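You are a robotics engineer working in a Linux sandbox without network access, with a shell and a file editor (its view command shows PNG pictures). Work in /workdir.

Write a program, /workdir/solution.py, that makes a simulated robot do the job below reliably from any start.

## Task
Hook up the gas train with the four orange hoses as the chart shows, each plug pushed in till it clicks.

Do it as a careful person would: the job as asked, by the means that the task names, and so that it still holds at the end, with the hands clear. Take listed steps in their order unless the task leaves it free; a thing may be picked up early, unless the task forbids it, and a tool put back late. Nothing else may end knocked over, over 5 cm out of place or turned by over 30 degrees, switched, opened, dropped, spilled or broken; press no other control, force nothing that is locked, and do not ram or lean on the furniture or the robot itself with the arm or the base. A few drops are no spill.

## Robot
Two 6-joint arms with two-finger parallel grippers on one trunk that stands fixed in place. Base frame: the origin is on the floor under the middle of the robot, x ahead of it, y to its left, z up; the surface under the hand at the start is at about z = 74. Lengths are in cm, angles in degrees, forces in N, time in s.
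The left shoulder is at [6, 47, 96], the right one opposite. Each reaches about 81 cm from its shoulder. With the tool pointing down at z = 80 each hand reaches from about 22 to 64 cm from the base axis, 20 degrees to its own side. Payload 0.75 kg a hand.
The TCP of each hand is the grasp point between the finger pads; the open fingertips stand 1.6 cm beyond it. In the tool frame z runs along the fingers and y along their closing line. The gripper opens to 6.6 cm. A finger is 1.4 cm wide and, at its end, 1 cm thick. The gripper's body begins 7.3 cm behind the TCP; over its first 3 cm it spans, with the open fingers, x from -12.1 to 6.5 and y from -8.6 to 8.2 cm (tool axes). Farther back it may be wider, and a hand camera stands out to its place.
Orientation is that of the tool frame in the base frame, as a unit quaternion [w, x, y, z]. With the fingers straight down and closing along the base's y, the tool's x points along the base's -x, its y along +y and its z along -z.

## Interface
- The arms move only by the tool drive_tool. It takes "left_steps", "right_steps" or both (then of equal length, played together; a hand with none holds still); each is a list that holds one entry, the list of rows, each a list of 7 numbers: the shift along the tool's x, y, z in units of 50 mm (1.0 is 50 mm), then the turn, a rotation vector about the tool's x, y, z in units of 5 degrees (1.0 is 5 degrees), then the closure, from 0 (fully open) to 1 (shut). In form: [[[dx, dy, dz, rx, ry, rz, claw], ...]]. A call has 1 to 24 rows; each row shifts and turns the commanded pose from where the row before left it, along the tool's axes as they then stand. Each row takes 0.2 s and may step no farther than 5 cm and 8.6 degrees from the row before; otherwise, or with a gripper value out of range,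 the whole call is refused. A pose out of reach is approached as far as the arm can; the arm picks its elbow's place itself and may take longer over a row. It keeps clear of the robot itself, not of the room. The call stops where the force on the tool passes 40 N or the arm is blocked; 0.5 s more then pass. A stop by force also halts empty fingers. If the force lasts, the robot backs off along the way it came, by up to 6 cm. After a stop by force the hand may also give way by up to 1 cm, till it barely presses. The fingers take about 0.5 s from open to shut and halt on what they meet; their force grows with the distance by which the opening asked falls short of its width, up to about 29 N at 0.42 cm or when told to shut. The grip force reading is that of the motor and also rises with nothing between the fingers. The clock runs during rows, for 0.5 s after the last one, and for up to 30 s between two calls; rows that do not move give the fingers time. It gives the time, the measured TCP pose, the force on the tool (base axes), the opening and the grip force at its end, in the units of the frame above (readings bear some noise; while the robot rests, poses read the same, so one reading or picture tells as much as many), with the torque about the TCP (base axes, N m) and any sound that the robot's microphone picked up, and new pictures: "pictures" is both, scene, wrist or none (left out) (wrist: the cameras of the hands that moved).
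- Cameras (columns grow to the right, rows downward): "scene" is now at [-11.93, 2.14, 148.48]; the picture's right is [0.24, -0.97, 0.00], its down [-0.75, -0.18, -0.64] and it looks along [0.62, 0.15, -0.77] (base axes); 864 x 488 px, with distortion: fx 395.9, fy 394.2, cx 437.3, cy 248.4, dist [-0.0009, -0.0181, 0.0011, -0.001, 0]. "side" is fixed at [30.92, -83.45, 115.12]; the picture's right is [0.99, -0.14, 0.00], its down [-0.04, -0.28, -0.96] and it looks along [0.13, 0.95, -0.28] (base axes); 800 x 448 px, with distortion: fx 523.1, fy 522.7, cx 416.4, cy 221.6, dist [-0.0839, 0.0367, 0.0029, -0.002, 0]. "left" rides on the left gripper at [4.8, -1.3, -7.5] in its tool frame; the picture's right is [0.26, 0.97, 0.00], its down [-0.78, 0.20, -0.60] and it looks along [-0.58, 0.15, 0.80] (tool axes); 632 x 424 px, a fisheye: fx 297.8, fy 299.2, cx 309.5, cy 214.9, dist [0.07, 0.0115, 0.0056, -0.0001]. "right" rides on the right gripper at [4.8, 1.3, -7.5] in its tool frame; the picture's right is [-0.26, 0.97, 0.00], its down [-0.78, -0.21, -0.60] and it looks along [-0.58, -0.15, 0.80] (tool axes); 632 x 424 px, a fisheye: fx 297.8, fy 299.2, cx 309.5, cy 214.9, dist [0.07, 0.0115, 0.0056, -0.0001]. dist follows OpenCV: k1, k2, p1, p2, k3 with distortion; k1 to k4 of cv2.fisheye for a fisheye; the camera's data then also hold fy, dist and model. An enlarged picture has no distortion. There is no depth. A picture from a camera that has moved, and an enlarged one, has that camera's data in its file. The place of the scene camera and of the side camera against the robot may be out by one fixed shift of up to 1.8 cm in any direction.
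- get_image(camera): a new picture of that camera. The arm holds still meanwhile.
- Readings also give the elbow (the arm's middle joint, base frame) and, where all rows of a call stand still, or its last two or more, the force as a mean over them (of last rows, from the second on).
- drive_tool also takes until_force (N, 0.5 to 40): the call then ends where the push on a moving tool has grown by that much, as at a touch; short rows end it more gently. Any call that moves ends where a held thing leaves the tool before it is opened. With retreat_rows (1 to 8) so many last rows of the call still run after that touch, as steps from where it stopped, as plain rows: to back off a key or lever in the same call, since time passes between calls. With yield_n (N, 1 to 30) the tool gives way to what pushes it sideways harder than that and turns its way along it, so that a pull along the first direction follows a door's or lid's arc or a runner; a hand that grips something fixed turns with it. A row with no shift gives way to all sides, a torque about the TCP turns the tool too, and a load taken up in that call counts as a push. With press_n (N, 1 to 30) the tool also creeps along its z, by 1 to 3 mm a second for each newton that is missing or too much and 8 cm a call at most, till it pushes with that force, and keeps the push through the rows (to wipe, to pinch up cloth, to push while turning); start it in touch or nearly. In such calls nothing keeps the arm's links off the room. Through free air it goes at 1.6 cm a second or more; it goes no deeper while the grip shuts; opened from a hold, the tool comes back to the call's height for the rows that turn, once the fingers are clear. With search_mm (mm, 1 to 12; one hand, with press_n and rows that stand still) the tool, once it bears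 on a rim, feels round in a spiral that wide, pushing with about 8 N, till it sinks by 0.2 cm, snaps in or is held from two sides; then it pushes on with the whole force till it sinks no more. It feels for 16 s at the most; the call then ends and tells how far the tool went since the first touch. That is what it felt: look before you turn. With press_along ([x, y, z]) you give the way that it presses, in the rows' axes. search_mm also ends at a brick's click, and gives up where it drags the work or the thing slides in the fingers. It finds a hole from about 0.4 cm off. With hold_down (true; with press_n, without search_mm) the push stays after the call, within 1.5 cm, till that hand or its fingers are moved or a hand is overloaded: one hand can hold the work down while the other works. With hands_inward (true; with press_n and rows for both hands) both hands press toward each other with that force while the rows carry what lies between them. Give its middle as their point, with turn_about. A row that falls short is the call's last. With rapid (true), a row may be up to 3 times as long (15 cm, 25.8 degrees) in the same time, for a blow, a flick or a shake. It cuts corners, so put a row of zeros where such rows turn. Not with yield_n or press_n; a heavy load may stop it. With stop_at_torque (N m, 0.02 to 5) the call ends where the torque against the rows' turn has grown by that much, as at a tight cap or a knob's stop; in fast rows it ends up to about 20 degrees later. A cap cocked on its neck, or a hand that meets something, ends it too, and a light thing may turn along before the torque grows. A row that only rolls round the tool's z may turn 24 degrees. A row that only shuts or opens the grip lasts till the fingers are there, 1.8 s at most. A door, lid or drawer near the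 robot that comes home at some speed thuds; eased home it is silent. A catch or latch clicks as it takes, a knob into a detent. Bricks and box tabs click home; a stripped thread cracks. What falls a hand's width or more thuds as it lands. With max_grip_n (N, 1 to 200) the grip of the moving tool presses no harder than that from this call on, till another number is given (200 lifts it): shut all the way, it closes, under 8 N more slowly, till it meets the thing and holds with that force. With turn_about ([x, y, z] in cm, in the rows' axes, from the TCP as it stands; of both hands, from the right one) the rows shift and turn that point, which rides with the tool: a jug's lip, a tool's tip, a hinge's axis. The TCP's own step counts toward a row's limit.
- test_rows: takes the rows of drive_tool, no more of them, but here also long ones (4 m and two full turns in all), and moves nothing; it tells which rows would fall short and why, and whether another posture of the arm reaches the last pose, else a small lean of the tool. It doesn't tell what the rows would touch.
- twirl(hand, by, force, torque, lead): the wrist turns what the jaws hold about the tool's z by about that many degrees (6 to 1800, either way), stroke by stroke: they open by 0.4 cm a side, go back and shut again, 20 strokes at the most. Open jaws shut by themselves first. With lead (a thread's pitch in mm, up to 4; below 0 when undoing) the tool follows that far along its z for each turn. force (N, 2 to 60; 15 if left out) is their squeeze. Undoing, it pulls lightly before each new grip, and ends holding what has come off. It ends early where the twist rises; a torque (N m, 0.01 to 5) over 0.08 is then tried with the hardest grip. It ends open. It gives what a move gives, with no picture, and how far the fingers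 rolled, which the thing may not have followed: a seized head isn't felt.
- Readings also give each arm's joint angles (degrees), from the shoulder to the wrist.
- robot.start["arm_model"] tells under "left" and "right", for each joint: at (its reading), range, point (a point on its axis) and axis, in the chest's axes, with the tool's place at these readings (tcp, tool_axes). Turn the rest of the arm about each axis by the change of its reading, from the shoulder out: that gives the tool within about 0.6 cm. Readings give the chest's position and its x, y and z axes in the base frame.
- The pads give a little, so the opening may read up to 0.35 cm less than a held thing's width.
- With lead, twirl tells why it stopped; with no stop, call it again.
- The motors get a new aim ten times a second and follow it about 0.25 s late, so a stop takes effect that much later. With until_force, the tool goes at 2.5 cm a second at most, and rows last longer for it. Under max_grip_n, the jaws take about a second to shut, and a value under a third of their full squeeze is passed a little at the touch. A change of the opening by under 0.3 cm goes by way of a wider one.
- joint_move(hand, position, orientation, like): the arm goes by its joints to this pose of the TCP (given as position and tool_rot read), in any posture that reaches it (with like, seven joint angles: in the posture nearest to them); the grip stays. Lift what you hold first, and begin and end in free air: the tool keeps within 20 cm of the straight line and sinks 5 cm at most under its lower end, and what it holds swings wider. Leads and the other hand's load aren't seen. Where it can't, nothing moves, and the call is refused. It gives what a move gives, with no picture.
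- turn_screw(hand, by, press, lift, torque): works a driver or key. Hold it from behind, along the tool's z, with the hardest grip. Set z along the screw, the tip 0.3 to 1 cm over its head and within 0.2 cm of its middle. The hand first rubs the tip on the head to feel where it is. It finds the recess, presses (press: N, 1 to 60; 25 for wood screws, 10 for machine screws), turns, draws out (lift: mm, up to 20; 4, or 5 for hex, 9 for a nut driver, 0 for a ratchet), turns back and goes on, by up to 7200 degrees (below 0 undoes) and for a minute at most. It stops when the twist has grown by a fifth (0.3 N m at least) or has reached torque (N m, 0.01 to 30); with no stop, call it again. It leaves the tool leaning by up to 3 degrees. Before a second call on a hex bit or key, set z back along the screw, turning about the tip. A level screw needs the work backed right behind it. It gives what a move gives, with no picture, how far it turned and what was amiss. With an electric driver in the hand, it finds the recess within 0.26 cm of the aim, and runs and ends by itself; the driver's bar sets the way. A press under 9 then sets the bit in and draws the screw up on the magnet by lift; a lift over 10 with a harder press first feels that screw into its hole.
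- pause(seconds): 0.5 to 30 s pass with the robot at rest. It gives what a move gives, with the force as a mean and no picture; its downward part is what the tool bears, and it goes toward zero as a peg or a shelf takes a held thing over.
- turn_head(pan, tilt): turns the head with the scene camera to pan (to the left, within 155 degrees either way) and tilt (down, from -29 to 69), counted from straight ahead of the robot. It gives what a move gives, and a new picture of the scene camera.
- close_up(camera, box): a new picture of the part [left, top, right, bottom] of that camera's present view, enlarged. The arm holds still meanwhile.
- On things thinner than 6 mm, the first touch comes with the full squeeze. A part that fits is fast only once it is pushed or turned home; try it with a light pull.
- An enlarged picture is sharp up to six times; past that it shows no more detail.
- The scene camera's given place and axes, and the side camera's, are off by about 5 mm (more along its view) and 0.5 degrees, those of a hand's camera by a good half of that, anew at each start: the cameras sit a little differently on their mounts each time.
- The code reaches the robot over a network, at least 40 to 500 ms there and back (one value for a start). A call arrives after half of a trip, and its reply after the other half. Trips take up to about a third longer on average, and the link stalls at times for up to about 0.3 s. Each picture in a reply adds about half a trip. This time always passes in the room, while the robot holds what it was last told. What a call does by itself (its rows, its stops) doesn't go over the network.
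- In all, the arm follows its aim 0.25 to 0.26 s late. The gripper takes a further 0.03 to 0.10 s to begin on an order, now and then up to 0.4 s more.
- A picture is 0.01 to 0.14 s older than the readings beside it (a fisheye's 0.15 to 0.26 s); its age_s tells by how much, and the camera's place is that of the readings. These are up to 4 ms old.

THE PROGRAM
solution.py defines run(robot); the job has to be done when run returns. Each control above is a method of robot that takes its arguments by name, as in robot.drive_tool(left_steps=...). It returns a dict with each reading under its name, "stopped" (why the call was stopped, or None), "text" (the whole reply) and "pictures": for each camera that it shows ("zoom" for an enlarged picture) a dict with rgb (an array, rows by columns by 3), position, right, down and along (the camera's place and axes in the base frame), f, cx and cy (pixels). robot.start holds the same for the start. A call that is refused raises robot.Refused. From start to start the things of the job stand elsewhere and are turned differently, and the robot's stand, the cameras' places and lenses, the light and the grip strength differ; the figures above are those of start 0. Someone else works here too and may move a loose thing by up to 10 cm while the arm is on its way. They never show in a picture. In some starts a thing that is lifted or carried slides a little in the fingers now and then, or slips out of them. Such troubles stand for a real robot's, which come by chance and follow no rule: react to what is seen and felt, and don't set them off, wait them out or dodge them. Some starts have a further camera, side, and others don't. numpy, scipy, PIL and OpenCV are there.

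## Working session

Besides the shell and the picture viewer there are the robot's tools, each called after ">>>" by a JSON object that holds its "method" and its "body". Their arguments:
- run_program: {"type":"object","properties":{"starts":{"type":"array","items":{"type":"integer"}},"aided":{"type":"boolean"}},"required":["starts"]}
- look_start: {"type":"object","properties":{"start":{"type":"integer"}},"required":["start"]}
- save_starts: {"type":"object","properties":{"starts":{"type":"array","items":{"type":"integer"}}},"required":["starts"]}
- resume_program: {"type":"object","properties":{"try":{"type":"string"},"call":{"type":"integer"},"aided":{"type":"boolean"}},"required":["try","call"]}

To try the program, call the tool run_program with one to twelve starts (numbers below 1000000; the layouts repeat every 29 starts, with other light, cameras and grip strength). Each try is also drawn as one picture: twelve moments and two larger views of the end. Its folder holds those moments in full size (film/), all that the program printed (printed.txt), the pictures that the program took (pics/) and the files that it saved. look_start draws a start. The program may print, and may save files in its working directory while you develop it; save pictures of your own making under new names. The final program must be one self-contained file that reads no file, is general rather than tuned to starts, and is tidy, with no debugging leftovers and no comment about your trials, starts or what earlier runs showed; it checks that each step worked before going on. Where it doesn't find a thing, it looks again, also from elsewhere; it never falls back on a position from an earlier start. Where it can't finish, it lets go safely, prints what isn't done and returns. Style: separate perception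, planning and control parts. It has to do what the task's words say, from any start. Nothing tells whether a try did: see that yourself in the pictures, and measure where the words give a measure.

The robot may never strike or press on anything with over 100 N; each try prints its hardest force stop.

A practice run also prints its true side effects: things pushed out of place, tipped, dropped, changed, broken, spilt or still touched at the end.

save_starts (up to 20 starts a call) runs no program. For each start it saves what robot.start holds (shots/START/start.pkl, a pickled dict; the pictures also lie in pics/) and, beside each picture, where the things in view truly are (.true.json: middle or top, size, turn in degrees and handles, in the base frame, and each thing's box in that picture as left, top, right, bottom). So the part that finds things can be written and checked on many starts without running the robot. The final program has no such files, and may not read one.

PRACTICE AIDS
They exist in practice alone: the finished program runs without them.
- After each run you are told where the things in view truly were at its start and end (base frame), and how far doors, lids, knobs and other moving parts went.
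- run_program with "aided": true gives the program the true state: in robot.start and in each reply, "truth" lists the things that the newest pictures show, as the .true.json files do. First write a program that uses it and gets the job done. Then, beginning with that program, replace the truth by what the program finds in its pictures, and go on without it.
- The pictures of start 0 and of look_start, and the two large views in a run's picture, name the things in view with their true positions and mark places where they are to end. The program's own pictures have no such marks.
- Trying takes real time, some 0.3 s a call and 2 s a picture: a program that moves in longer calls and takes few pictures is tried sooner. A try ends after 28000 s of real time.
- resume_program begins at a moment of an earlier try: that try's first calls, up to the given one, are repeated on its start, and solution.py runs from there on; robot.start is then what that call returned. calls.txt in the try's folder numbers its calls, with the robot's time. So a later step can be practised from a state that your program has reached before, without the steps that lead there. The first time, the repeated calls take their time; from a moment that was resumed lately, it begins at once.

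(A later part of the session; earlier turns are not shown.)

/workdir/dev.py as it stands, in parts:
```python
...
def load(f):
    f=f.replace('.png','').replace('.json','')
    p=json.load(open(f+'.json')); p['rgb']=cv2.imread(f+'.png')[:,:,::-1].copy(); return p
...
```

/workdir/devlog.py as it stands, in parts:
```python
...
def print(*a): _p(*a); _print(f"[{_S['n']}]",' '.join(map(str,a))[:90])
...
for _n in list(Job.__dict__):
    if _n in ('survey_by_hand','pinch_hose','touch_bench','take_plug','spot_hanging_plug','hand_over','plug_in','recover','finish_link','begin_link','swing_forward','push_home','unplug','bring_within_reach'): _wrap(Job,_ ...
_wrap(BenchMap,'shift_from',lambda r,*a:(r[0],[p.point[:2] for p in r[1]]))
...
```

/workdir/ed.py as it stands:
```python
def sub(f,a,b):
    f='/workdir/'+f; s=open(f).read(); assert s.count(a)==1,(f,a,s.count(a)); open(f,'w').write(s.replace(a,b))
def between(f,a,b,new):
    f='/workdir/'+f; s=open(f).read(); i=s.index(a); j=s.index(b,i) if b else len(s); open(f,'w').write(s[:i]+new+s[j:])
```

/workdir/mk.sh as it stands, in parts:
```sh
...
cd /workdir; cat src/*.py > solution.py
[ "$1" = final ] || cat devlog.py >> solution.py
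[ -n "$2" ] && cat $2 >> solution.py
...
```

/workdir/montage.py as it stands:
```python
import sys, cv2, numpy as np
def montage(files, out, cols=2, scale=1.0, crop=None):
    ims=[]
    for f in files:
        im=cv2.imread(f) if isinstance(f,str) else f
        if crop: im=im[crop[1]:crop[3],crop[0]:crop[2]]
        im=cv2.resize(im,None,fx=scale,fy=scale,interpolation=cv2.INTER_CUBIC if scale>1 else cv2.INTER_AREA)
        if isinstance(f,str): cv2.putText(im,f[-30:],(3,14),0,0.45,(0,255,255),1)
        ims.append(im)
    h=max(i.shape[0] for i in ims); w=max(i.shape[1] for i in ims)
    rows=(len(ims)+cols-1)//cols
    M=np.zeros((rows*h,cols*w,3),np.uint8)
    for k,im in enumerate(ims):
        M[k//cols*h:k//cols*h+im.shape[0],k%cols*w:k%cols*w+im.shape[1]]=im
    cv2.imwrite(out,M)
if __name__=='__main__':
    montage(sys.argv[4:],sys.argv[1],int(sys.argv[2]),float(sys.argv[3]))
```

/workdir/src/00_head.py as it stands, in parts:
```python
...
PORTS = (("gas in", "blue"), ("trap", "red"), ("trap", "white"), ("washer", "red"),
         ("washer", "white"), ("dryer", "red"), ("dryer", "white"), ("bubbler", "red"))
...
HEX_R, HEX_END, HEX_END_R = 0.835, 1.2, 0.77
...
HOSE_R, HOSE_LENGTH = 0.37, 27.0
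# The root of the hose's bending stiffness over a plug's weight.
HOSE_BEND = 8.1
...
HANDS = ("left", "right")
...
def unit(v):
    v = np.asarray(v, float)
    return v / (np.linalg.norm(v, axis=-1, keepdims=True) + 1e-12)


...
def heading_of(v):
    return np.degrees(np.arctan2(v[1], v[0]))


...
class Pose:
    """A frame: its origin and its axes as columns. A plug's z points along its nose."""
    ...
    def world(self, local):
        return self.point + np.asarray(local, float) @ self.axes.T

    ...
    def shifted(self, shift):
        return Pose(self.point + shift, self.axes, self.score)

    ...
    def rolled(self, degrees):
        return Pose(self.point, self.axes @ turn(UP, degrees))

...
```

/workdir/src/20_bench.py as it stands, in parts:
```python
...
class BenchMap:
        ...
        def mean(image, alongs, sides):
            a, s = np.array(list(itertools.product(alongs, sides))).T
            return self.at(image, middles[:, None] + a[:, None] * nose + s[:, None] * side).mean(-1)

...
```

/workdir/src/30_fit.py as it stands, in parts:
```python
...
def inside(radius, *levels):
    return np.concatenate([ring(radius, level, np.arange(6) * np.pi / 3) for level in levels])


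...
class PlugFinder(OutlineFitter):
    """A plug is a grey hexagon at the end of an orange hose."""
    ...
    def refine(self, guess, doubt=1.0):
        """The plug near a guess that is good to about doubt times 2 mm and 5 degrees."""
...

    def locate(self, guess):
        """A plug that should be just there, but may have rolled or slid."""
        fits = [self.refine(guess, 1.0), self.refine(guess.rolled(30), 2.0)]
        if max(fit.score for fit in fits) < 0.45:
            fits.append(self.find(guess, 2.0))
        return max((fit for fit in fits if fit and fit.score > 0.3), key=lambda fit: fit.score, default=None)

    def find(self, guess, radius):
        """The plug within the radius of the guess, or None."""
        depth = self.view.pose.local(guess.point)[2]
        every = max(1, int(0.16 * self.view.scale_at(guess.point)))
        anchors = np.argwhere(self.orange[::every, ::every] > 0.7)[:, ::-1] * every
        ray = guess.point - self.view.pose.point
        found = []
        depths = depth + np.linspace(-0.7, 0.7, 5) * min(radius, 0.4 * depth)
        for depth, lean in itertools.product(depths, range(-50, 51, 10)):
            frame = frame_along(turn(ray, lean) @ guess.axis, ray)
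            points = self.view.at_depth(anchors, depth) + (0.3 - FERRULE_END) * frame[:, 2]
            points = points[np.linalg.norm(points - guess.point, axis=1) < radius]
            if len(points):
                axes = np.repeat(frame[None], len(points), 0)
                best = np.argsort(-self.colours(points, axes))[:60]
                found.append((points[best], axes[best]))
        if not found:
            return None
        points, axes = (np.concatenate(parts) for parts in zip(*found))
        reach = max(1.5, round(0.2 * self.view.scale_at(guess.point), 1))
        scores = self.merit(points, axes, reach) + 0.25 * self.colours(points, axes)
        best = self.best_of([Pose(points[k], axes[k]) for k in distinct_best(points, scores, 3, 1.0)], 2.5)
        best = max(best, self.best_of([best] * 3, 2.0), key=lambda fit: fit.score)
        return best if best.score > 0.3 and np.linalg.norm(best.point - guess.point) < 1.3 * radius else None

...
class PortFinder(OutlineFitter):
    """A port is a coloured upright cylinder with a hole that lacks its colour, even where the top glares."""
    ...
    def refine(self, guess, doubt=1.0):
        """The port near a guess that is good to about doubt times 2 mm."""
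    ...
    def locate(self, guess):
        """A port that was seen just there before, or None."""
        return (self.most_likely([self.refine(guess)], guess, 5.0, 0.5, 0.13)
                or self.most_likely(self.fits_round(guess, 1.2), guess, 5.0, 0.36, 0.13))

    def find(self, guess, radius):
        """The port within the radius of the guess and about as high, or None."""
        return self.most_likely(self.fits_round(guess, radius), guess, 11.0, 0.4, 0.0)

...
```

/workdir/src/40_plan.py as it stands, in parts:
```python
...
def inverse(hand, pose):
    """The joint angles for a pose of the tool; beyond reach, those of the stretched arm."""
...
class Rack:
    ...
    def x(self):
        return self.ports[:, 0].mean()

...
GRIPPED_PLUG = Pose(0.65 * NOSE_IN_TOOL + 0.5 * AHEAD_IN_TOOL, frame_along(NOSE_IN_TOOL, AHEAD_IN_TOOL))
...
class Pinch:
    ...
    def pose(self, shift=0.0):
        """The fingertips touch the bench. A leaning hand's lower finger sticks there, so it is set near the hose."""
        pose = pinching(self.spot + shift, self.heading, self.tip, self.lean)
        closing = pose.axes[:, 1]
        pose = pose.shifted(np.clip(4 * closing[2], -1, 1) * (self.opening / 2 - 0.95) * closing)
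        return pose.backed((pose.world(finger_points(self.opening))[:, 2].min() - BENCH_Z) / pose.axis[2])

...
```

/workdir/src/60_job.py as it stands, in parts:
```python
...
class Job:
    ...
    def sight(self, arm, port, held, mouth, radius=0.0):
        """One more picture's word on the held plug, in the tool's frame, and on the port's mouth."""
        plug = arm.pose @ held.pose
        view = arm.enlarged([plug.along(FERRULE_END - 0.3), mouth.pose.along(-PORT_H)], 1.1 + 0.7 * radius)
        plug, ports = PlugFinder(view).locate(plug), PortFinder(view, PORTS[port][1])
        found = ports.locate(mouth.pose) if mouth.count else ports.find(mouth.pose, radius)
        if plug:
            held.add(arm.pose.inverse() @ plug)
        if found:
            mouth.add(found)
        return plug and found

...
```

```bash
cd /workdir && cat > /tmp/h4.py <<'EOF'
from dev import *
def tool(r,h):
    p,q,w=r['tools'][h]; return Pose(p,Rotation.from_quat(np.roll(q,-1)).as_matrix())
rows=[]
for d in sorted(glob.glob('runs/03[1-9]*')):
    try: R=pickle.load(open(d+'/rec.pkl','rb'))
    except Exception: continue
    groups=[];prev=None
    for r in R:
        if r['cls']=='PlugFinder':
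            if r['fn']=='locate':
                if prev!='locate': groups.append([])
                groups[-1].append(r)
            prev=r['fn']
    for g in groups:
        h=min(HANDS,key=lambda h:np.linalg.norm(np.array(g[0]['tools'][h][0])-g[0]['guess'][0]))
        X=[]
        for r in g:
            if r['res']:
                P=GRIPPED_PLUG.inverse()@tool(r,h).inverse()@Pose(*r['res'][:2]); X.append((r['tools'][h][2],(heading_of(P.axes[:,0])+30)%60-30,P.point[0],P.point[1],r['res'][2]))
        X=np.array(X); rows.append((d[5:],g[0]['n'],h,X))
A=np.array([x[3][0] for x in rows]); print(len(A))
print('first roll pct',np.percentile(A[:,1],[1,5,25,50,75,95,99]))
for h in HANDS:
    B=np.array([x[3][0] for x in rows if x[2]==h]); print(h,np.percentile(B[:,1],[5,25,50,75,95]),np.percentile(B[:,3],[5,25,50,75,95]))
print('width pct',np.percentile(A[:,0],[1,5,25,50,75,95,99]))
for d,n,h,X in rows:
    if abs(X[0,1])>7 or X[0,0]>1.5: print(d,n,h,X[0,0],X[:8,1].round(0))
# later sightings against first
D=np.concatenate([X[1:4]-X[0] for d,n,h,X in rows]); D[:,1]=(D[:,1]+30)%60-30
for lo,hi in ((-30,-10),(-10,-4),(-4,-2),(-2,2),(2,4),(4,10),(10,30)):
    m=(D[:,1]>=lo)&(D[:,1]<hi); print(lo,hi,m.sum(),D[m,2].mean().round(2),D[m,2].std().round(2))
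EOF
PYTHONPATH=.:$PYTHONPATH python3 /tmp/h4.py
```

```text
224
first roll pct [-27.99 -24.77 -13.42   1.35  17.09  27.75  29.78]
left [-24.13  -9.95   0.36  18.54  28.48] [-0.23 -0.07  0.05  0.14  0.3 ]
right [-24.82 -15.18   1.86  15.03  26.39] [-0.16 -0.05  0.05  0.18  0.39]
width pct [1.35 1.37 1.39 1.5  1.55 1.58 1.61]
031_start10 112 right 1.57 [-25. -24. -23. -23. -14. -14. -14. -14.]
031_start10 202 right 1.39 [14.  1.  3. -1.]
031_start10 305 left 1.51 [19. 19. 19. 19. 19. 19. 19.]
031_start11 35 left 1.61 [24. 24. 26. 24. 24. 24. 24.]
031_start11 76 right 1.54 [-19. -19. -19. -21. -20.]
031_start11 170 left 1.57 [20. 19. 23. 18.]
031_start11 223 right 1.55 [ 18. -12. -17. -18.]
031_start11 323 left 1.52 [18. 18. 18. 18. 18.]
031_start11 360 left 1.5 [-21.  26.  26.  26.  28.]
031_start12 40 left 1.55 [26. 26. 26. 25. 26.]
031_start12 94 right 1.49 [-11. -11. -12. -12. -10.  -9.]
031_start12 151 right 1.57 [ 20. -13.  26.  23.  23.]
031_start12 206 left 1.55 [-26. -27. -27. -27.]
031_start12 458 left 1.59 [ 30.  30.  30. -30.  30.]
031_start12 510 left 1.48 [15. 12. 15. 15.]
031_start2 125 left 1.57 [-26. -26. -26. -26. -26. -26.]
031_start2 165 right 1.53 [-13.  15.  -3.  14.  12.]
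031_start2 225 right 1.5 [14. 11. 10. 11.]
031_start2 258 right 1.56 [25. 26. 25. 26.]
031_start2 314 right 1.45 [-17.  11.  -8.  -8. -25.]
031_start2 350 right 1.58 [-27. -27. -27. -27.]
032_start13 35 left 1.48 [-10.  -3. -12. -14. -13. -13.  -2.  -3.]
032_start13 80 right 1.53 [-19. -19. -19. -18. -18.]
032_start13 143 left 1.53 [16. 15. 14. 14. 14. 14.]
032_start13 233 left 1.55 [29. 26. 24.]
032_start13 326 left 1.5 [-13. -15. -15. -13.]
032_start13 361 left 1.53 [-17. -16. -14. -15.]
032_start14 33 right 1.59 [28. 26. 30. 28. 26. 29.]
032_start14 75 left 1.55 [19. 19. 19. 19.]
032_start14 150 left 1.39 [27.  7.  4.  5.  6.  6.]
032_start14 267 right 1.53 [-22. -23. -24. -22.]
032_start14 317 right 1.56 [ 21.  25.  23. -11.  -7.  23.  27.  26.]
032_start14 382 right 1.53 [20. 18.  1. 17. 18. 17.]
032_start15 34 right 1.5 [-15. -13. -12. -13. -13.]
032_start15 128 left 1.39 [-15.  28. -20. -19.   4.  -2.  -2.]
032_start15 166 right 1.62 [27. 27. -1. -1.]
032_start15 223 right 1.55 [-16. -16. -20. -19. -17. -17.]
032_start15 437 left 1.56 [18. 17. 18. 18. 18.]
032_start16 35 right 1.51 [ 15. -17.  -7. -22. -16. -15.]
032_start16 129 right 1.49 [  9.  12.  11.  11. -11.]
032_start16 210 right 1.54 [-20. -19. -19. -19.]
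032_start16 325 right 1.57 [18. 17. 17. 20.]
032_start16 360 right 1.53 [-25. -25. -24. -24.]
033_start17 35 right 1.58 [-21. -21. -24. -24. -25. -21.]
033_start17 182 left 1.49 [-15.  -4.  -3.  -4.  -4.]
033_start17 218 left 1.55 [ 18. -21. -21. -21.]
033_start17 302 right 1.53 [-15. -16. -17. -17. -17.]
033_start17 360 left 1.58 [17. 26. 27. 27. 27.]
033_start17 420 left 1.59 [-25. -26. -25. -27. -28.]
033_start18 84 right 1.53 [12. 13. 12. 12. 12. 13.]
033_start18 119 left 1.4 [ -9. -17. -29. -27. -25.  29.]
033_start18 236 right 1.55 [-25. -25. -25. -25.]
033_start18 331 left 1.56 [24. 22. 23. 24.]
033_start18 517 left 1.38 [ 26. -26.  22.  20.  10.]
033_start19 38 left 1.42 [-11. -11. -11. -11. -11. -11. -11.]
033_start19 95 left 1.52 [13. 12. 13. 13. 13.]
033_start19 147 left 1.54 [19. 19. 19. 19. 19.]
033_start19 203 right 1.55 [20. 23. 23. 23. 23.]
033_start20 36 right 1.55 [18. 21. 23. 23. 22.]
033_start20 141 right 1.51 [13. 12. 13. 14.]
033_start20 192 right 1.53 [17. 18. 13. 13. 23.]
033_start20 246 right 1.4 [-22.   2.  -1.  -2.]
033_start20 305 left 1.52 [-17. -18. -17. -18.]
033_start20 342 left 1.57 [27. 26. 27. 27. 27.]
033_start20 458 left 1.5 [14. 14. 14. 14. 14.]
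034_start21 141 right 1.58 [-16. -28. -25. -25.]
034_start21 179 left 1.56 [-23. -24. -23. -24.]
034_start21 237 right 1.57 [-14.  23.  22.  25.  25.]
034_start21 334 right 1.52 [19. 20. 21. 21. 21.]
034_start21 368 right 1.55 [-20. -13. -10. -14. -12. -12. -14.]
034_start22 36 left 1.56 [23. 23. 26. 21. 26. 26. 26. 26.]
034_start22 86 right 1.54 [29. 28. 25. 25. 25. 25. 25.]
034_start22 145 right 1.47 [ 9. -6. -6. -5. -5. -5. -5. -5.]
034_start22 195 right 1.49 [ 9.  4.  4.  3.  4. -0. -3.  0.]
034_start22 266 left 1.49 [14. 14. 14. 14. 11.]
034_start22 326 left 1.51 [-15. -17. -17. -25. -29.]
034_start22 386 left 1.53 [16. 16. 16. 16. 16. 15. 16. 16.]
034_start22 447 left 1.42 [11. -0. -0. -1.  0.]
034_start23 69 left 1.6 [ 14. -27. -28. -28. -28. -27. -27.]
034_start23 128 right 1.61 [-27. -30. -25. -29. -26.]
034_start23 163 right 1.4 [ -7. -10. -10.   1.   2. -28.  -4.  -4.]
034_start23 241 left 1.56 [19. 19. 19. 19.]
034_start23 292 left 1.55 [-19. -20. -21. -21.]
034_start24 33 right 1.51 [11. 11. 11. 11. 11. 10.]
034_start24 125 left 1.44 [-18. -12. -12. -12.]
034_start24 158 right 1.57 [-23. -23. -24. -24.]
034_start24 310 right 1.58 [28. 28. 28. 28.]
034_start24 363 right 1.47 [-10. -13. -13. -13.]
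035_start25 36 right 1.53 [19. 20. 20. 20.  3.  8.  3.]
035_start25 98 left 1.54 [ 30. -30.  28.  30. -27. -27. -26.]
035_start25 163 right 1.56 [-18.  28.  29.  28.]
035_start25 260 left 1.56 [-23. -24. -25. -25.]
035_start25 294 left 1.57 [-28. -28. -27. -28.]
035_start25 397 left 1.43 [11. 10.  9. 10. 11. 11.  1.]
035_start26 350 right 1.55 [20. 22. 23. 22.]
035_start26 382 right 1.49 [  9.   7.   7.   8.   7. -10.]
035_start27 37 right 1.56 [-18. -18. -18. -18.]
035_start27 70 left 1.55 [-19. -19.  14.  11.]
035_start27 157 right 1.59 [-23. -23. -26. -22. -25. -26.]
035_start27 222 left 1.51 [-16. -16. -16. -16. -15.]
035_start27 316 left 1.55 [19. 19. 19. 19.]
035_start28 34 left 1.53 [  1. -19. -19. -19.]
035_start28 66 right 1.55 [16. 17. 16. 16. 16.]
035_start28 121 left 1.58 [23. 24. 23. 23.]
035_start28 171 left 1.57 [24. 24. 24. 24. 24.]
035_start28 228 right 1.39 [-24. -15. -12. -10.]
035_start28 261 right 1.58 [26. 28. 29. 27.]
035_start28 320 left 1.42 [11. 10. 10. 10. 10.]
035_start28 357 left 1.5 [13. 13. 13. 13.]
036_start119 36 left 1.58 [-25. -25. -24. -24. -23. -24. -24. -27.]
036_start119 153 right 1.53 [ 19. -15.  15.  15.]
036_start119 185 left 1.55 [21. 22. 21. 22. 21.]
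036_start119 443 left 1.49 [ 19.  13.  26. -22. -18.  20.]
036_start119 484 left 1.6 [28. 29. 29. 29.]
036_start119 536 right 1.48 [ 14.  14. -11. -11.]
036_start121 36 right 1.58 [-27. -26. -25. -25. -26. -28. -28.]
036_start121 95 left 1.54 [-18.  -1.  -1.  -1.  -1.]
036_start121 155 left 1.54 [-19. -19. -19. -19. -19. -19. -19.]
036_start121 250 right 1.37 [24. -2. -2. -8.]
036_start121 384 right 1.5 [12. 11. 13. 12. 12. 11.]
036_start125 37 right 1.54 [13. 13. 12. 11.]
036_start125 132 right 1.49 [8. 7. 7. 7.]
036_start125 165 right 1.46 [10. 12. 13. 11. 11.]
036_start125 224 left 1.45 [-11. -11. -11. -11. -10. -10.]
036_start125 263 left 1.53 [-17. -18. -18. -18. -18.]
036_start125 325 left 1.39 [-28.  -6.  -7.  -7.]
036_start126 56 right 1.52 [15. 15. 12. 12.]
036_start126 323 right 1.55 [25. 25. 26. -9.]
036_start126 650 left 1.32 [ 8. 10.  0.  0.  9.  1.  1.]
036_start130 34 right 1.55 [30. 28. 30. 28. 29.]
036_start130 67 left 1.46 [ 9.  9.  9. 11.]
036_start130 123 left 1.56 [-22. -22.  11.  10.  11.]
036_start130 157 right 1.55 [24. 22. 22. 22.]
036_start130 212 right 1.53 [-22. -22. -19. -21. -24.]
036_start130 265 right 1.56 [25. 27. 28. 27.]
036_start130 319 right 1.54 [-23. -24. -22. -20. -22.]
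036_start130 353 right 1.57 [-30.  30.  30.  30.]
036_start131 36 right 1.5 [-17. -17. -16.  29. -16.]
036_start131 88 left 1.49 [-11. -14. -13. -12.]
036_start131 147 right 1.56 [24. 22. 23. 19.]
036_start131 257 right 1.44 [-23. -11.  -9.  -9.]
036_start131 289 right 1.56 [-21. -21. -24. -23. -22.]
036_start131 384 left 1.56 [26. 27. 28. 27. 28.]
036_start131 444 left 1.56 [20. 19. 22. 22. 21. 21. 22. 22.]
036_start131 521 left 1.53 [20. 21. 20. 20. 21.]
036_start132 34 right 1.55 [16. 19. 15. 14.]
036_start132 143 right 1.49 [ 9. 12. 11. 11.]
036_start132 275 right 1.61 [-28. -28. -29. -29.]
036_start132 311 right 1.55 [ 16. -11.  -2.  20.  19.]
036_start132 441 left 1.54 [-19. -20. -19. -19. -19.]
036_start135 35 right 1.56 [-15. -14. -13. -13.  -7.  -7.]
036_start135 75 left 1.38 [29. -3. -2. -4.]
036_start135 150 left 1.57 [24. 24. 24. 24. 24. 24. 24. 24.]
036_start135 197 right 1.59 [29. 29. 29. 28.]
036_start135 253 left 1.58 [30. 29. 30. 30.]
036_start135 285 left 1.57 [30. 29. 30. 30. 30.]
-30 -10 49 -0.06 0.21
-10 -4 36 -0.01 0.16
-4 -2 59 -0.06 0.07
-2 2 399 -0.06 0.06
2 4 48 -0.07 0.11
4 10 36 -0.06 0.11
10 30 44 -0.04 0.1
```

```bash
cd /workdir && cat > /tmp/h5.py <<'EOF'
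import pickle,numpy as np
D={**pickle.load(open('v/h0.pkl','rb')),**pickle.load(open('v/h1.pkl','rb'))}
W={}
for d,n in D:
    R=[r for r in pickle.load(open(d+'/rec.pkl','rb')) if r['n']==n and r['cls']=='PlugFinder'][0]
    h=min(R['tools'],key=lambda h:np.linalg.norm(np.array(R['tools'][h][0])-R['guess'][0])); W[d,n]=R['tools'][h][2]
def pw(x): 
    r=abs((x[5]+30)%60-30); return 1.67*np.cos(np.radians(30-r))-0.09
def pick(f,idx,k,w):
    c=[x for j,x in enumerate(f) if (j==0 or j in idx) and x is not None]
    return max(c,key=lambda x:x[-1]-k*abs(pw(x)-w)) if c else None
for name,idx,m in (('base',[],0),('4',[1,2,3,4],0),('4',[1,2,3,4],0.3),('4',[1,2,3,4],0.6),('6',[1,2,3,4,5,6],0.3),('6',[1,2,3,4,5,6],0.6)):
    J=[];T=[];S=[]
    for k,rows in D.items():
        X=np.array([x for x in (pick(f,idx,m,W[k]) for n,f in rows) if x is not None])
        if len(X)<3: continue
        X=X[1:]; med=np.median(X,0); J+=list(np.linalg.norm(X[:,:3]-med[:3],axis=1)); T+=list(np.linalg.norm(X[:,3:5]-med[3:5],axis=1)); S+=[pw(x)-W[k] for x in X]
    J=np.array(J);T=np.array(T)
    print(name,m,len(J),np.percentile(J,[50,90,97]).round(2),(J>0.3).sum(),np.percentile(T,[50,90,97]).round(1),np.percentile(S,[2,16,50,84,98]).round(3))
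for k in [('runs/036_start132',177),('runs/036_start119',243),('runs/036_start126',650)]:
    print(W[k],' '.join(f"({c[0]:.2f},{c[2]:.2f},{c[3]:.0f},r{c[5]:.0f},s{c[6]:.2f})" for c in (pick(f,[1,2,3,4,5,6],0.4,W[k]) for n,f in D[k])))
EOF
python3 /tmp/h5.py
```

```text
base 0 289 [0.03 0.13 0.26] 4 [0.3 2.5 4.9] [-0.115 -0.011  0.008  0.04   0.149]
4 0 289 [0.03 0.16 0.26] 5 [0.3 2.6 4.7] [-0.082 -0.015  0.006  0.037  0.147]
4 0.3 289 [0.03 0.15 0.26] 5 [0.3 2.2 4. ] [-0.057 -0.012  0.005  0.031  0.068]
4 0.6 289 [0.03 0.13 0.26] 5 [0.3 2.1 4.1] [-0.057 -0.012  0.002  0.03   0.052]
6 0.3 289 [0.03 0.15 0.26] 5 [0.3 2.4 4.2] [-0.053 -0.011  0.005  0.03   0.074]
6 0.6 289 [0.03 0.14 0.27] 8 [0.3 2.4 4.1] [-0.053 -0.011  0.003  0.029  0.052]
1.43 (-0.25,0.19,2,r56,s0.66) (-0.28,0.19,2,r55,s0.63) (-0.23,0.21,2,r56,s0.58) (-0.13,0.28,-7,r57,s0.57) (0.20,0.37,-1,r5,s0.54) (-0.23,0.45,2,r56,s0.58) (-0.25,0.39,4,r55,s0.55) (-0.10,0.22,0,r56,s0.58) (-0.14,0.23,-2,r57,s0.63) (0.21,0.32,-1,r2,s0.52) (0.26,0.43,-2,r2,s0.54) (-0.13,0.22,1,r56,s0.59)
1.35 (0.45,-0.14,-1,r2,s0.69) (0.39,-0.14,0,r2,s0.64) (0.63,-0.02,-2,r57,s0.63) (0.31,-0.15,2,r3,s0.61) (0.60,-0.07,-2,r57,s0.61) (0.35,-0.14,1,r3,s0.63) (0.62,-0.08,-1,r58,s0.60) (0.62,-0.07,-2,r58,s0.62)
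1.32 (0.62,-0.25,10,r9,s0.60) (0.62,-0.24,10,r10,s0.59) (0.63,-0.21,10,r60,s0.57) (0.68,-0.23,11,r0,s0.57) (0.47,-0.47,8,r9,s0.60) (0.43,-0.47,8,r9,s0.60) (0.46,-0.41,8,r11,s0.60)
```

```bash
cd /workdir && cat > /tmp/e3.py <<'EOF'
from ed import *
J='src/60_job.py'; F='src/30_fit.py'; P='src/40_plan.py'
between(F,'    def locate(self, guess):\n        """A plug that should','    def find(self, guess, radius):\n        """The plug within','''    def locate(self, guess, closing, width):
        """A gripped plug that should be just there, but may have slid or rolled. The width between
        the fingers, along the line on which they close, tells how its hexagon lies."""
        def merit(fit):
            return fit.score - 0.5 * abs(np.ptp(fit.world(inside(HEX_R, 0.0)) @ closing) - PAD_GIVE - width)

        ray = unit(guess.point - self.view.pose.point)
        starts = [guess.shifted(step * ray).rolled(roll) for step in (-0.5, 0.5) for roll in (-20, 20)]
        fits = [self.refine(guess), self.refine(guess.rolled(30), 2.0), *map(self.refine, starts)]
        if max(fit.score for fit in fits) < 0.45:
            fits.append(self.find(guess, 2.0))
        return max((fit for fit in fits if fit and fit.score > 0.3), key=merit, default=None)

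''')
sub('src/00_head.py','''# The root of the hose's''','''# By so much a gripped plug sinks into the pads.
PAD_GIVE = 0.09
# The root of the hose's''')
sub(J,'''        plug, ports = PlugFinder(view).locate(plug), PortFinder(view, PORTS[port][1])
''','''        plug, ports = PlugFinder(view).locate(plug, arm.pose.axes[:, 1], arm.width), PortFinder(view, PORTS[port][1])
''')
sub('devlog.py',"'take_plug','spot_hanging_plug'","'take_plug','catch_plug','spot_hanging_plug'")
EOF
PYTHONPATH=.:$PYTHONPATH python3 /tmp/e3.py; ./seg.sh 036_start119 298 412 200
```

```text
[298   556s]     r [50.32  3.02 92.76] F[ 6  7 14] w1.37 q[ 60  47  62 -69  48  88] 
[299   558s]     r [50.39  3.03 92.77] F[-4 -3  1] w1.37 q[ 60  48  61 -69  48  88] 
[300   560s]     r [50.61  2.97 92.94] F[-3 -5  0] w2.69 q[ 60  48  61 -69  48  88] 
[301   562s]     r [44.93  1.8  95.08] F[ 5  9 -1] w2.69 q[ 65  39  73 -71  52  93] 
[302   567s]     r [ 28.09 -42.82 104.11] F[4 2 2] w2.69 q[ 10 -26 119   1  87  10] 
[304   568s] OPEN [0, 2, 6, 7]
[304   568s] == begin_link []
[304   568s] find_hoses [([[35.9, 14.3], [36.2, -15.8]], 0.04), ([[37.8, -12.9], [37.3, 17.8]], 0.39)]
[304   568s] PLAN (0, 2) left heading 5 arch -120.0 pinch [ 36.94 -11.05  74.37] long 24.5 hd 74 tip 0 lean 0 open 1.9 cpu 1.9
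[304   568s] == pinch_hose []
[305   576s]     r [ 36.09 -16.47  92.32] F[-4 -5  0] w1.9 q[ 45  18  93   0  70 -28] 
[306   578s]     r [ 36.35 -16.09  90.29] F[1 0 2] w1.9 q[ 46  19  94   0  65 -28] 
[307   578s] shift_from (array([2.37, 0.96, 0.  ]), [array([ 40.21, -11.95]), array([ 38.8, -15. ])])
[308   581s]     r [ 39.29 -10.11  83.51] F[-2 -2  2] w1.9 q[ 48  37  79   0  65 -26] 
[309   581s] snap_to_hose [-0.31  0.08  0.  ]
[310   582s]     r [39.15 -9.92 78.95] F[2 1 2] w1.9 q[ 48  41  80   0  58 -26] 
[311   582s] snap_to_hose [-0.43  0.11  0.  ]
[312   584s]     r [38.59 -9.82 77.14] F[1 0 3] w1.9 q[ 49  42  82   0  55 -25] 
[313   584s] snap_to_hose [-0.01  0.    0.  ]
[313   584s] == touch_bench []
[314   585s]     r [38.85 -9.78 77.13] F[ 2 -1 15] w1.89 q[ 49  42  82  -1  55 -25] 
[315   586s]     r [38.79 -9.79 77.12] F[-3 -2  6] w1.89 q[ 49  42  82   0  55 -25] 
[316   587s]     r [38.64 -9.8  77.1 ] F[-1 -1  2] w1.89 q[ 49  42  82   0  55 -25] 
[317   589s]     r [38.73 -9.76 77.11] F[1 2 2] w0.0 q[ 49  42  82   0  55 -25] 
[318   591s]     r [ 38.26 -10.38  80.41] F[ 0  2 -3] w0.0 q[ 49  39  82   0  60 -25] 
[318   591s] Setback: the fingers did not close on one hose
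[318   591s] == recover [1]
[319   592s]     r [ 38.16 -10.44  80.45] F[-1 -1 -3] w2.72 q[ 49  39  82   0  61 -25] 
[320   593s]     r [ 38.36 -10.33  87.33] F[ 0 -1 -3] w2.72 q[ 49  33  78   0  71 -25] 
[321   598s]     r [ 28.06 -42.9  104.06] F[4 1 2] w2.72 q[ 10 -26 119   1  87   9] 
[322   598s]     r [ 28.   -43.08 103.95] F[ 1 -2  2] w2.72 q[ 10 -26 119   0  87  10] 
[324   600s] OPEN [0, 2, 6, 7]
[324   600s] == begin_link []
[324   600s] find_hoses [([[35.9, 14.3], [36.1, -15.9]], 0.06), ([[37.7, -12.9], [37.3, 17.7]], 0.39)]
[324   600s] PLAN (0, 2) left heading 5 arch -120.0 pinch [ 36.99 -10.04  74.37] long 23.5 hd 73 tip 0 lean -8 open 1.9 cpu 2.0
[324   600s] == pinch_hose []
[325   607s]     r [ 33.64 -16.14  91.33] F[-4 -5 -1] w1.91 q[ 52  15  99  -8  65 -17] 
[326   609s]     r [ 33.97 -15.54  89.4 ] F[0 1 2] w1.91 q[ 52  17 100  -8  61 -17] 
[327   609s] shift_from (array([2.6 , 1.65, 0.  ]), [array([ 40.28, -11.24]), array([ 38.88, -14.35])])
[328   612s]     r [38.29 -8.4  83.17] F[ 0 -1  2] w1.91 q[ 53  37  80  -9  61 -16] 
[329   612s] snap_to_hose [-0.21  0.06  0.  ]
[330   614s]     r [38.69 -7.9  79.19] F[2 1 1] w1.91 q[ 53  41  80 -10  56 -15] 
[331   614s] snap_to_hose [-0.28  0.08  0.  ]
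[332   615s]     r [38.61 -8.07 77.27] F[0 0 2] w1.91 q[ 53  43  81  -9  54 -15] 
[333   615s] snap_to_hose [-0.08  0.02  0.  ]
[333   615s] == touch_bench []
[334   616s]     r [38.66 -8.13 76.54] F[1 1 2] w1.91 q[ 53  44  81  -9  53 -15] 
[335   617s]     r [38.68 -8.3  75.89] F[-3 -3  4] w1.93 q[ 53  45  81  -9  52 -15] 
[336   618s]     r [38.7  -8.29 75.87] F[ -8 -10  14] w1.94 q[ 53  45  81  -9  53 -15] 
[337   619s]     r [38.71 -8.3  75.87] F[-2 -2  8] w1.92 q[ 53  45  81  -9  53 -15] 
[338   620s]     r [38.7  -8.29 75.87] F[-2  0  7] w1.92 q[ 53  45  81  -9  53 -15] 
[339   626s]     r [38.63 -8.14 75.86] F[-3  0  4] w1.01 q[ 53  45  81  -9  52 -15] 
[340   628s]     r [38.33 -8.69 78.84] F[ 3  5 -3] w1.01 q[ 53  41  81  -9  57 -15] 
[340   628s] Setback: the fingers did not close on one hose
[340   628s] == recover [1]
[341   630s]     r [38.41 -8.59 79.08] F[ 5  6 -3] w2.69 q[ 53  41  81  -9  57 -15] 
[342   631s]     r [37.4  -8.59 85.59] F[ 0  0 -3] w2.69 q[ 54  34  79  -8  66 -15] 
[343   635s]     r [ 28.14 -42.95 103.57] F[5 1 1] w2.69 q[ 10 -25 119   0  86  10] 
[344   636s]     r [ 28.07 -42.97 103.62] F[4 0 1] w2.69 q[ 10 -25 119   0  87  10] 
[346   637s] OPEN [0, 2, 6, 7]
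[346   637s] == begin_link []
[346   637s] find_hoses [([[34.4, -16.2], [36.7, 13.5]], 0.04), ([[37.6, 16.5], [37.9, -14.1]], 1.0)]
[346   637s] PLAN (0, 2) left heading 5 arch -120.0 pinch [ 35.35 -12.81  74.37] long 25.5 hd 70 tip 0 lean 8 open 1.9 cpu 0.7
[346   637s] == pinch_hose []
[347   644s]     r [ 36.46 -17.87  91.33] F[-4 -4  0] w1.88 q[ 40  20  91   7  74 -31] 
[348   645s]     r [ 36.38 -17.46  89.28] F[0 1 2] w1.88 q[ 41  22  93   7  70 -31] 
[349   645s] shift_from (array([2.44, 0.25, 0.  ]), [array([ 36.79, -15.91])])
[350   648s]     r [ 39.02 -12.98  83.56] F[1 1 2] w1.88 q[ 43  35  83   8  66 -30] 
[351   648s] snap_to_hose [-0.6   0.22  0.  ]
[352   650s]     r [ 37.81 -12.65  78.91] F[1 0 2] w1.88 q[ 44  38  86   8  59 -30] 
[353   650s] snap_to_hose None
[353   650s] Setback: the hose is no longer where it lay
[353   650s] == recover [1]
[354   651s]     r [ 37.61 -12.57  78.77] F[1 2 1] w2.71 q[ 44  38  87   9  59 -30] 
[355   652s]     r [ 37.76 -13.12  84.33] F[-1  0 -4] w2.71 q[ 44  34  83   8  69 -30] 
[356   657s]     r [ 28.1  -42.95 103.71] F[4 1 2] w2.71 q[ 10 -25 119   0  87  10] 
[357   657s]     r [ 28.07 -42.95 103.7 ] F[4 0 3] w2.71 q[ 10 -25 119   0  87  10] 
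[359   658s] OPEN [0, 2, 6, 7]
[359   658s] == begin_link []
[359   658s] find_hoses [([[34.4, -16.1], [36.7, 13.5]], 0.06), ([[37.9, -14.1], [37.6, 16.5]], 1.0)]
[359   658s] PLAN (0, 2) left heading 5 arch -120.0 pinch [ 35.31 -12.77  74.37] long 25.5 hd 70 tip 0 lean -13 open 1.9 cpu 0.8
[359   658s] == pinch_hose []
[360   665s]     r [ 30.52 -15.76  91.25] F[-3 -5  0] w1.89 q[ 58  12 104 -14  63  -5] 
[361   666s]     r [ 30.9  -15.21  89.17] F[0 1 2] w1.89 q[ 58  15 105 -15  59  -5] 
[362   666s] shift_from (array([2.95, 1.92, 0.  ]), [array([ 37.32, -14.22])])
[363   669s]     r [ 35.9  -10.47  83.25] F[-2 -3  1] w1.89 q[ 56  31  90 -15  57  -5] 
[364   669s] snap_to_hose [-0.51  0.19  0.  ]
[365   671s]     r [ 36.91 -10.09  78.92] F[-2 -1  2] w1.89 q[ 55  37  90 -17  51  -4] 
[366   671s] snap_to_hose [-0.33  0.12  0.  ]
[367   672s]     r [ 36.98 -10.17  77.6 ] F[0 1 1] w1.89 q[ 55  38  90 -17  49  -4] 
[368   672s] snap_to_hose None
[368   672s] Setback: the hose is no longer where it lay
[368   672s] == recover [1]
[369   674s]     r [ 36.97 -10.21  77.53] F[1 2 2] w2.72 q[ 55  38  90 -17  49  -3] 
[370   675s]     r [ 35.49 -10.54  82.8 ] F[ 0  0 -3] w2.72 q[ 56  32  90 -15  58  -4] 
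[371   680s]     r [ 28.04 -42.95 103.64] F[3 1 2] w2.72 q[ 11 -25 119   0  87  10] 
[372   680s]     r [ 28.01 -42.98 103.64] F[3 1 2] w2.72 q[ 10 -25 119   0  87  10] 
[374   682s] OPEN [0, 2, 6, 7]
[374   682s] == begin_link []
[374   682s] find_hoses [([[34.4, -16.1], [36.7, 13.5]], 0.05), ([[37.9, -14.1], [37.6, 16.5]], 0.99)]
[374   682s] PLAN (0, 2) left heading 5 arch -120.0 pinch [ 35.66 -11.85  74.37] long 24.5 hd 68 tip 0 lean 13 open 1.9 cpu 1.0
[374   682s] == pinch_hose []
[375   688s]     r [ 37.66 -18.45  91.17] F[-5 -4  0] w1.9 q[ 37  23  88  11  77 -34] 
[376   690s]     r [ 37.49 -18.07  89.12] F[1 1 2] w1.9 q[ 38  24  90  12  73 -34] 
[377   690s] shift_from (None, [])
[378   691s]     r [ 37.98 -14.91  88.57] F[-5 -5  0] w1.9 q[ 40  29  83  12  76 -31] 
[379   691s] shift_from (array([2.48, 0.15, 0.  ]), [array([ 36.83, -16.  ]), array([ 39.93, -13.51])])
[380   694s]     r [ 40.5  -12.25  83.95] F[0 0 2] w1.9 q[ 41  38  76  12  71 -32] 
[381   694s] snap_to_hose [-0.56  0.22  0.  ]
[382   696s]     r [ 38.58 -11.84  78.94] F[1 2 2] w1.9 q[ 42  41  81  13  64 -32] 
[383   696s] snap_to_hose None
[383   696s] Setback: the hose is no longer where it lay
[383   696s] == recover [1]
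[384   697s]     r [ 38.41 -11.95  78.81] F[-3 -2  1] w2.72 q[ 42  42  81  13  64 -32] 
[385   698s]     r [ 39.06 -12.67  84.11] F[-1  0 -4] w2.72 q[ 41  38  77  12  74 -32] 
[386   703s]     r [ 28.07 -42.77 103.67] F[4 1 3] w2.72 q[ 11 -25 119   0  87  10] 
[387   704s]     r [ 28.03 -42.79 103.64] F[4 2 1] w2.72 q[ 11 -25 119   0  87  10] 
[389   704s] OPEN [0, 2, 6, 7]
[389   704s] == begin_link []
[389   704s] find_hoses [([[34.4, -16.1], [36.7, 13.5]], 0.05), ([[37.6, 16.5], [37.9, -14.1]], 0.99)]
[389   704s] PLAN (0, 2) left heading 5 arch -120.0 pinch [ 35.61 -11.81  74.37] long 24.5 hd 67 tip 0 lean 0 open 1.9 cpu 1.0
[389   704s] == pinch_hose []
[390   711s]     r [ 34.19 -17.06  91.33] F[-4 -4  0] w1.91 q[ 47  16  97   0  69 -20] 
[391   713s]     r [ 34.38 -16.62  89.33] F[1 0 1] w1.91 q[ 47  18  99   0  64 -20] 
[392   713s] shift_from (array([2.66, 0.85, 0.  ]), [array([ 37.02, -15.28])])
[393   716s]     r [ 37.98 -11.19  83.15] F[-1 -2  1] w1.91 q[ 48  34  84   0  63 -19] 
[394   716s] snap_to_hose [-0.53  0.21  0.  ]
[395   717s]     r [ 37.97 -10.78  79.06] F[ 0 -1  2] w1.91 q[ 49  38  86   0  55 -19] 
[396   717s] snap_to_hose [-0.35  0.14  0.  ]
[397   719s]     r [ 37.38 -10.52  77.21] F[1 0 1] w1.91 q[ 49  40  86   0  54 -18] 
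[398   719s] snap_to_hose [-0.11  0.05  0.  ]
[398   719s] == touch_bench []
[399   720s]     r [ 37.42 -10.48  77.13] F[-2 -3 17] w1.85 q[ 49  40  86   0  53 -18] 
[400   721s]     r [ 37.41 -10.5   77.14] F[-1 -1  7] w1.88 q[ 49  40  86   0  53 -18] 
[401   722s]     r [ 37.4  -10.51  77.15] F[0 0 2] w1.89 q[ 49  40  86   0  54 -18] 
[402   724s]     r [ 37.37 -10.49  77.11] F[2 2 1] w0.0 q[ 49  40  86   0  53 -18] 
[403   726s]     r [ 36.92 -11.06  80.47] F[ 2  1 -2] w0.0 q[ 49  36  86   0  59 -18] 
[403   726s] Setback: the fingers did not close on one hose
[403   726s] == recover [1]
[404   727s]     r [ 36.89 -11.07  80.52] F[ 0  0 -2] w2.7 q[ 49  36  86   0  59 -18] 
[405   728s]     r [ 36.91 -11.13  87.19] F[ 0  0 -3] w2.7 q[ 49  30  83   0  69 -18] 
[406   732s]     r [ 28.09 -42.96 103.68] F[4 1 2] w2.7 q[ 10 -25 119   0  87  10] 
[407   733s]     r [ 28.04 -42.99 103.67] F[3 0 1] w2.7 q[ 10 -25 119   0  87  10] 
[409   734s] OPEN [0, 2, 6, 7]
[409   734s] == begin_link []
[409   734s] find_hoses [([[34.4, -16.1], [36.6, 13.5]], 0.05), ([[37.6, 16.5], [37.4, -14.0]], 1.0)]
[409   734s] PLAN (0, 2) left heading 5 arch -120.0 pinch [36.47 -9.99 74.37] long 22.5 hd 66 tip 0 lean -8 open 1.9 cpu 0.8
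[409   734s] == pinch_hose []
[410   741s]     r [ 31.85 -16.08  91.37] F[-3 -5 -1] w1.88 q[ 54  14 101  -8  65  -8] 
[411   742s]     r [ 32.19 -15.53  89.31] F[1 0 2] w1.88 q[ 54  16 102  -9  61  -8] 
[412   742s] shift_from (array([2.83, 1.5 , 0.  ]), [array([ 37.21, -14.63])])
```

```bash
cd /workdir && ls runs/036_start119/pics | sed -n '150,215p' | grep png | tr '\n' ' '; sed -n '300,316p' runs/036_start119/calls.txt | cut -c1-150; cat montage.py
```

```text
287_zoom.png 289_zoom.png 291_zoom.png 294_zoom.png 296_zoom.png 298_zoom.png 312_scene.png 313_zoom.png 316_zoom.png 318_zoom.png 320_zoom.png 325_zoom.png 327_zoom.png 330_zoom.png 332_zoom.png 346_scene.png 347_zoom.png 350_right.png 352_right.png 354_right.png 356_right.png 367_scene.png 368_zoom.png 371_right.png 373_right.png 375_right.png 377_right.png 390_scene.png 391_zoom.png 394_right.png 396_right.png 398_right.png 403_scene.png 300 559.6 s drive_tool
301 562.0 s drive_tool
302 567.4 s drive_tool
303 568.5 s turn_head
304 568.6 s close_up
305 576.4 s drive_tool
306 577.7 s drive_tool
307 577.8 s get_image
308 580.7 s drive_tool
309 580.8 s get_image
310 582.4 s drive_tool
311 582.5 s get_image
312 583.7 s drive_tool
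313 583.8 s get_image
314 585.1 s drive_tool
315 586.3 s drive_tool
316 587.3 s drive_tool
import sys, cv2, numpy as np
def montage(files, out, cols=2, scale=1.0, crop=None):
    ims=[]
    for f in files:
        im=cv2.imread(f) if isinstance(f,str) else f
        if crop: im=im[crop[1]:crop[3],crop[0]:crop[2]]
        im=cv2.resize(im,None,fx=scale,fy=scale,interpolation=cv2.INTER_CUBIC if scale>1 else cv2.INTER_AREA)
        if isinstance(f,str): cv2.putText(im,f[-30:],(3,14),0,0.45,(0,255,255),1)
        ims.append(im)
    h=max(i.shape[0] for i in ims); w=max(i.shape[1] for i in ims)
    rows=(len(ims)+cols-1)//cols
    M=np.zeros((rows*h,cols*w,3),np.uint8)
    for k,im in enumerate(ims):
        M[k//cols*h:k//cols*h+im.shape[0],k%cols*w:k%cols*w+im.shape[1]]=im
    cv2.imwrite(out,M)
if __name__=='__main__':
    montage(sys.argv[4:],sys.argv[1],int(sys.argv[2]),float(sys.argv[3]))
```

```bash
cd /workdir && ls runs/036_start119/pics | awk -F_ '$1>345 && $1<470' | grep png | tr '\n' ' '; rm -f v/a.png; P=runs/036_start119/pics; python3 montage.py v/a.png 3 0.8 $P/350_right.png $P/354_right.png $P/356_right.png $P/377_right.png $P/396_right.png $P/398_right.png
```

```text
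346_scene.png 347_zoom.png 350_right.png 352_right.png 354_right.png 356_right.png 367_scene.png 368_zoom.png 371_right.png 373_right.png 375_right.png 377_right.png 390_scene.png 391_zoom.png 394_right.png 396_right.png 398_right.png 403_scene.png 404_zoom.png 407_right.png 409_right.png 411_right.png 413_right.png 418_scene.png 419_zoom.png 422_right.png 424_right.png 426_right.png 428_right.png 433_scene.png 434_zoom.png 437_right.png 439_right.png 441_right.png 443_right.png 453_scene.png 454_zoom.png 457_right.png 459_right.png 461_right.png 463_right.png 
```

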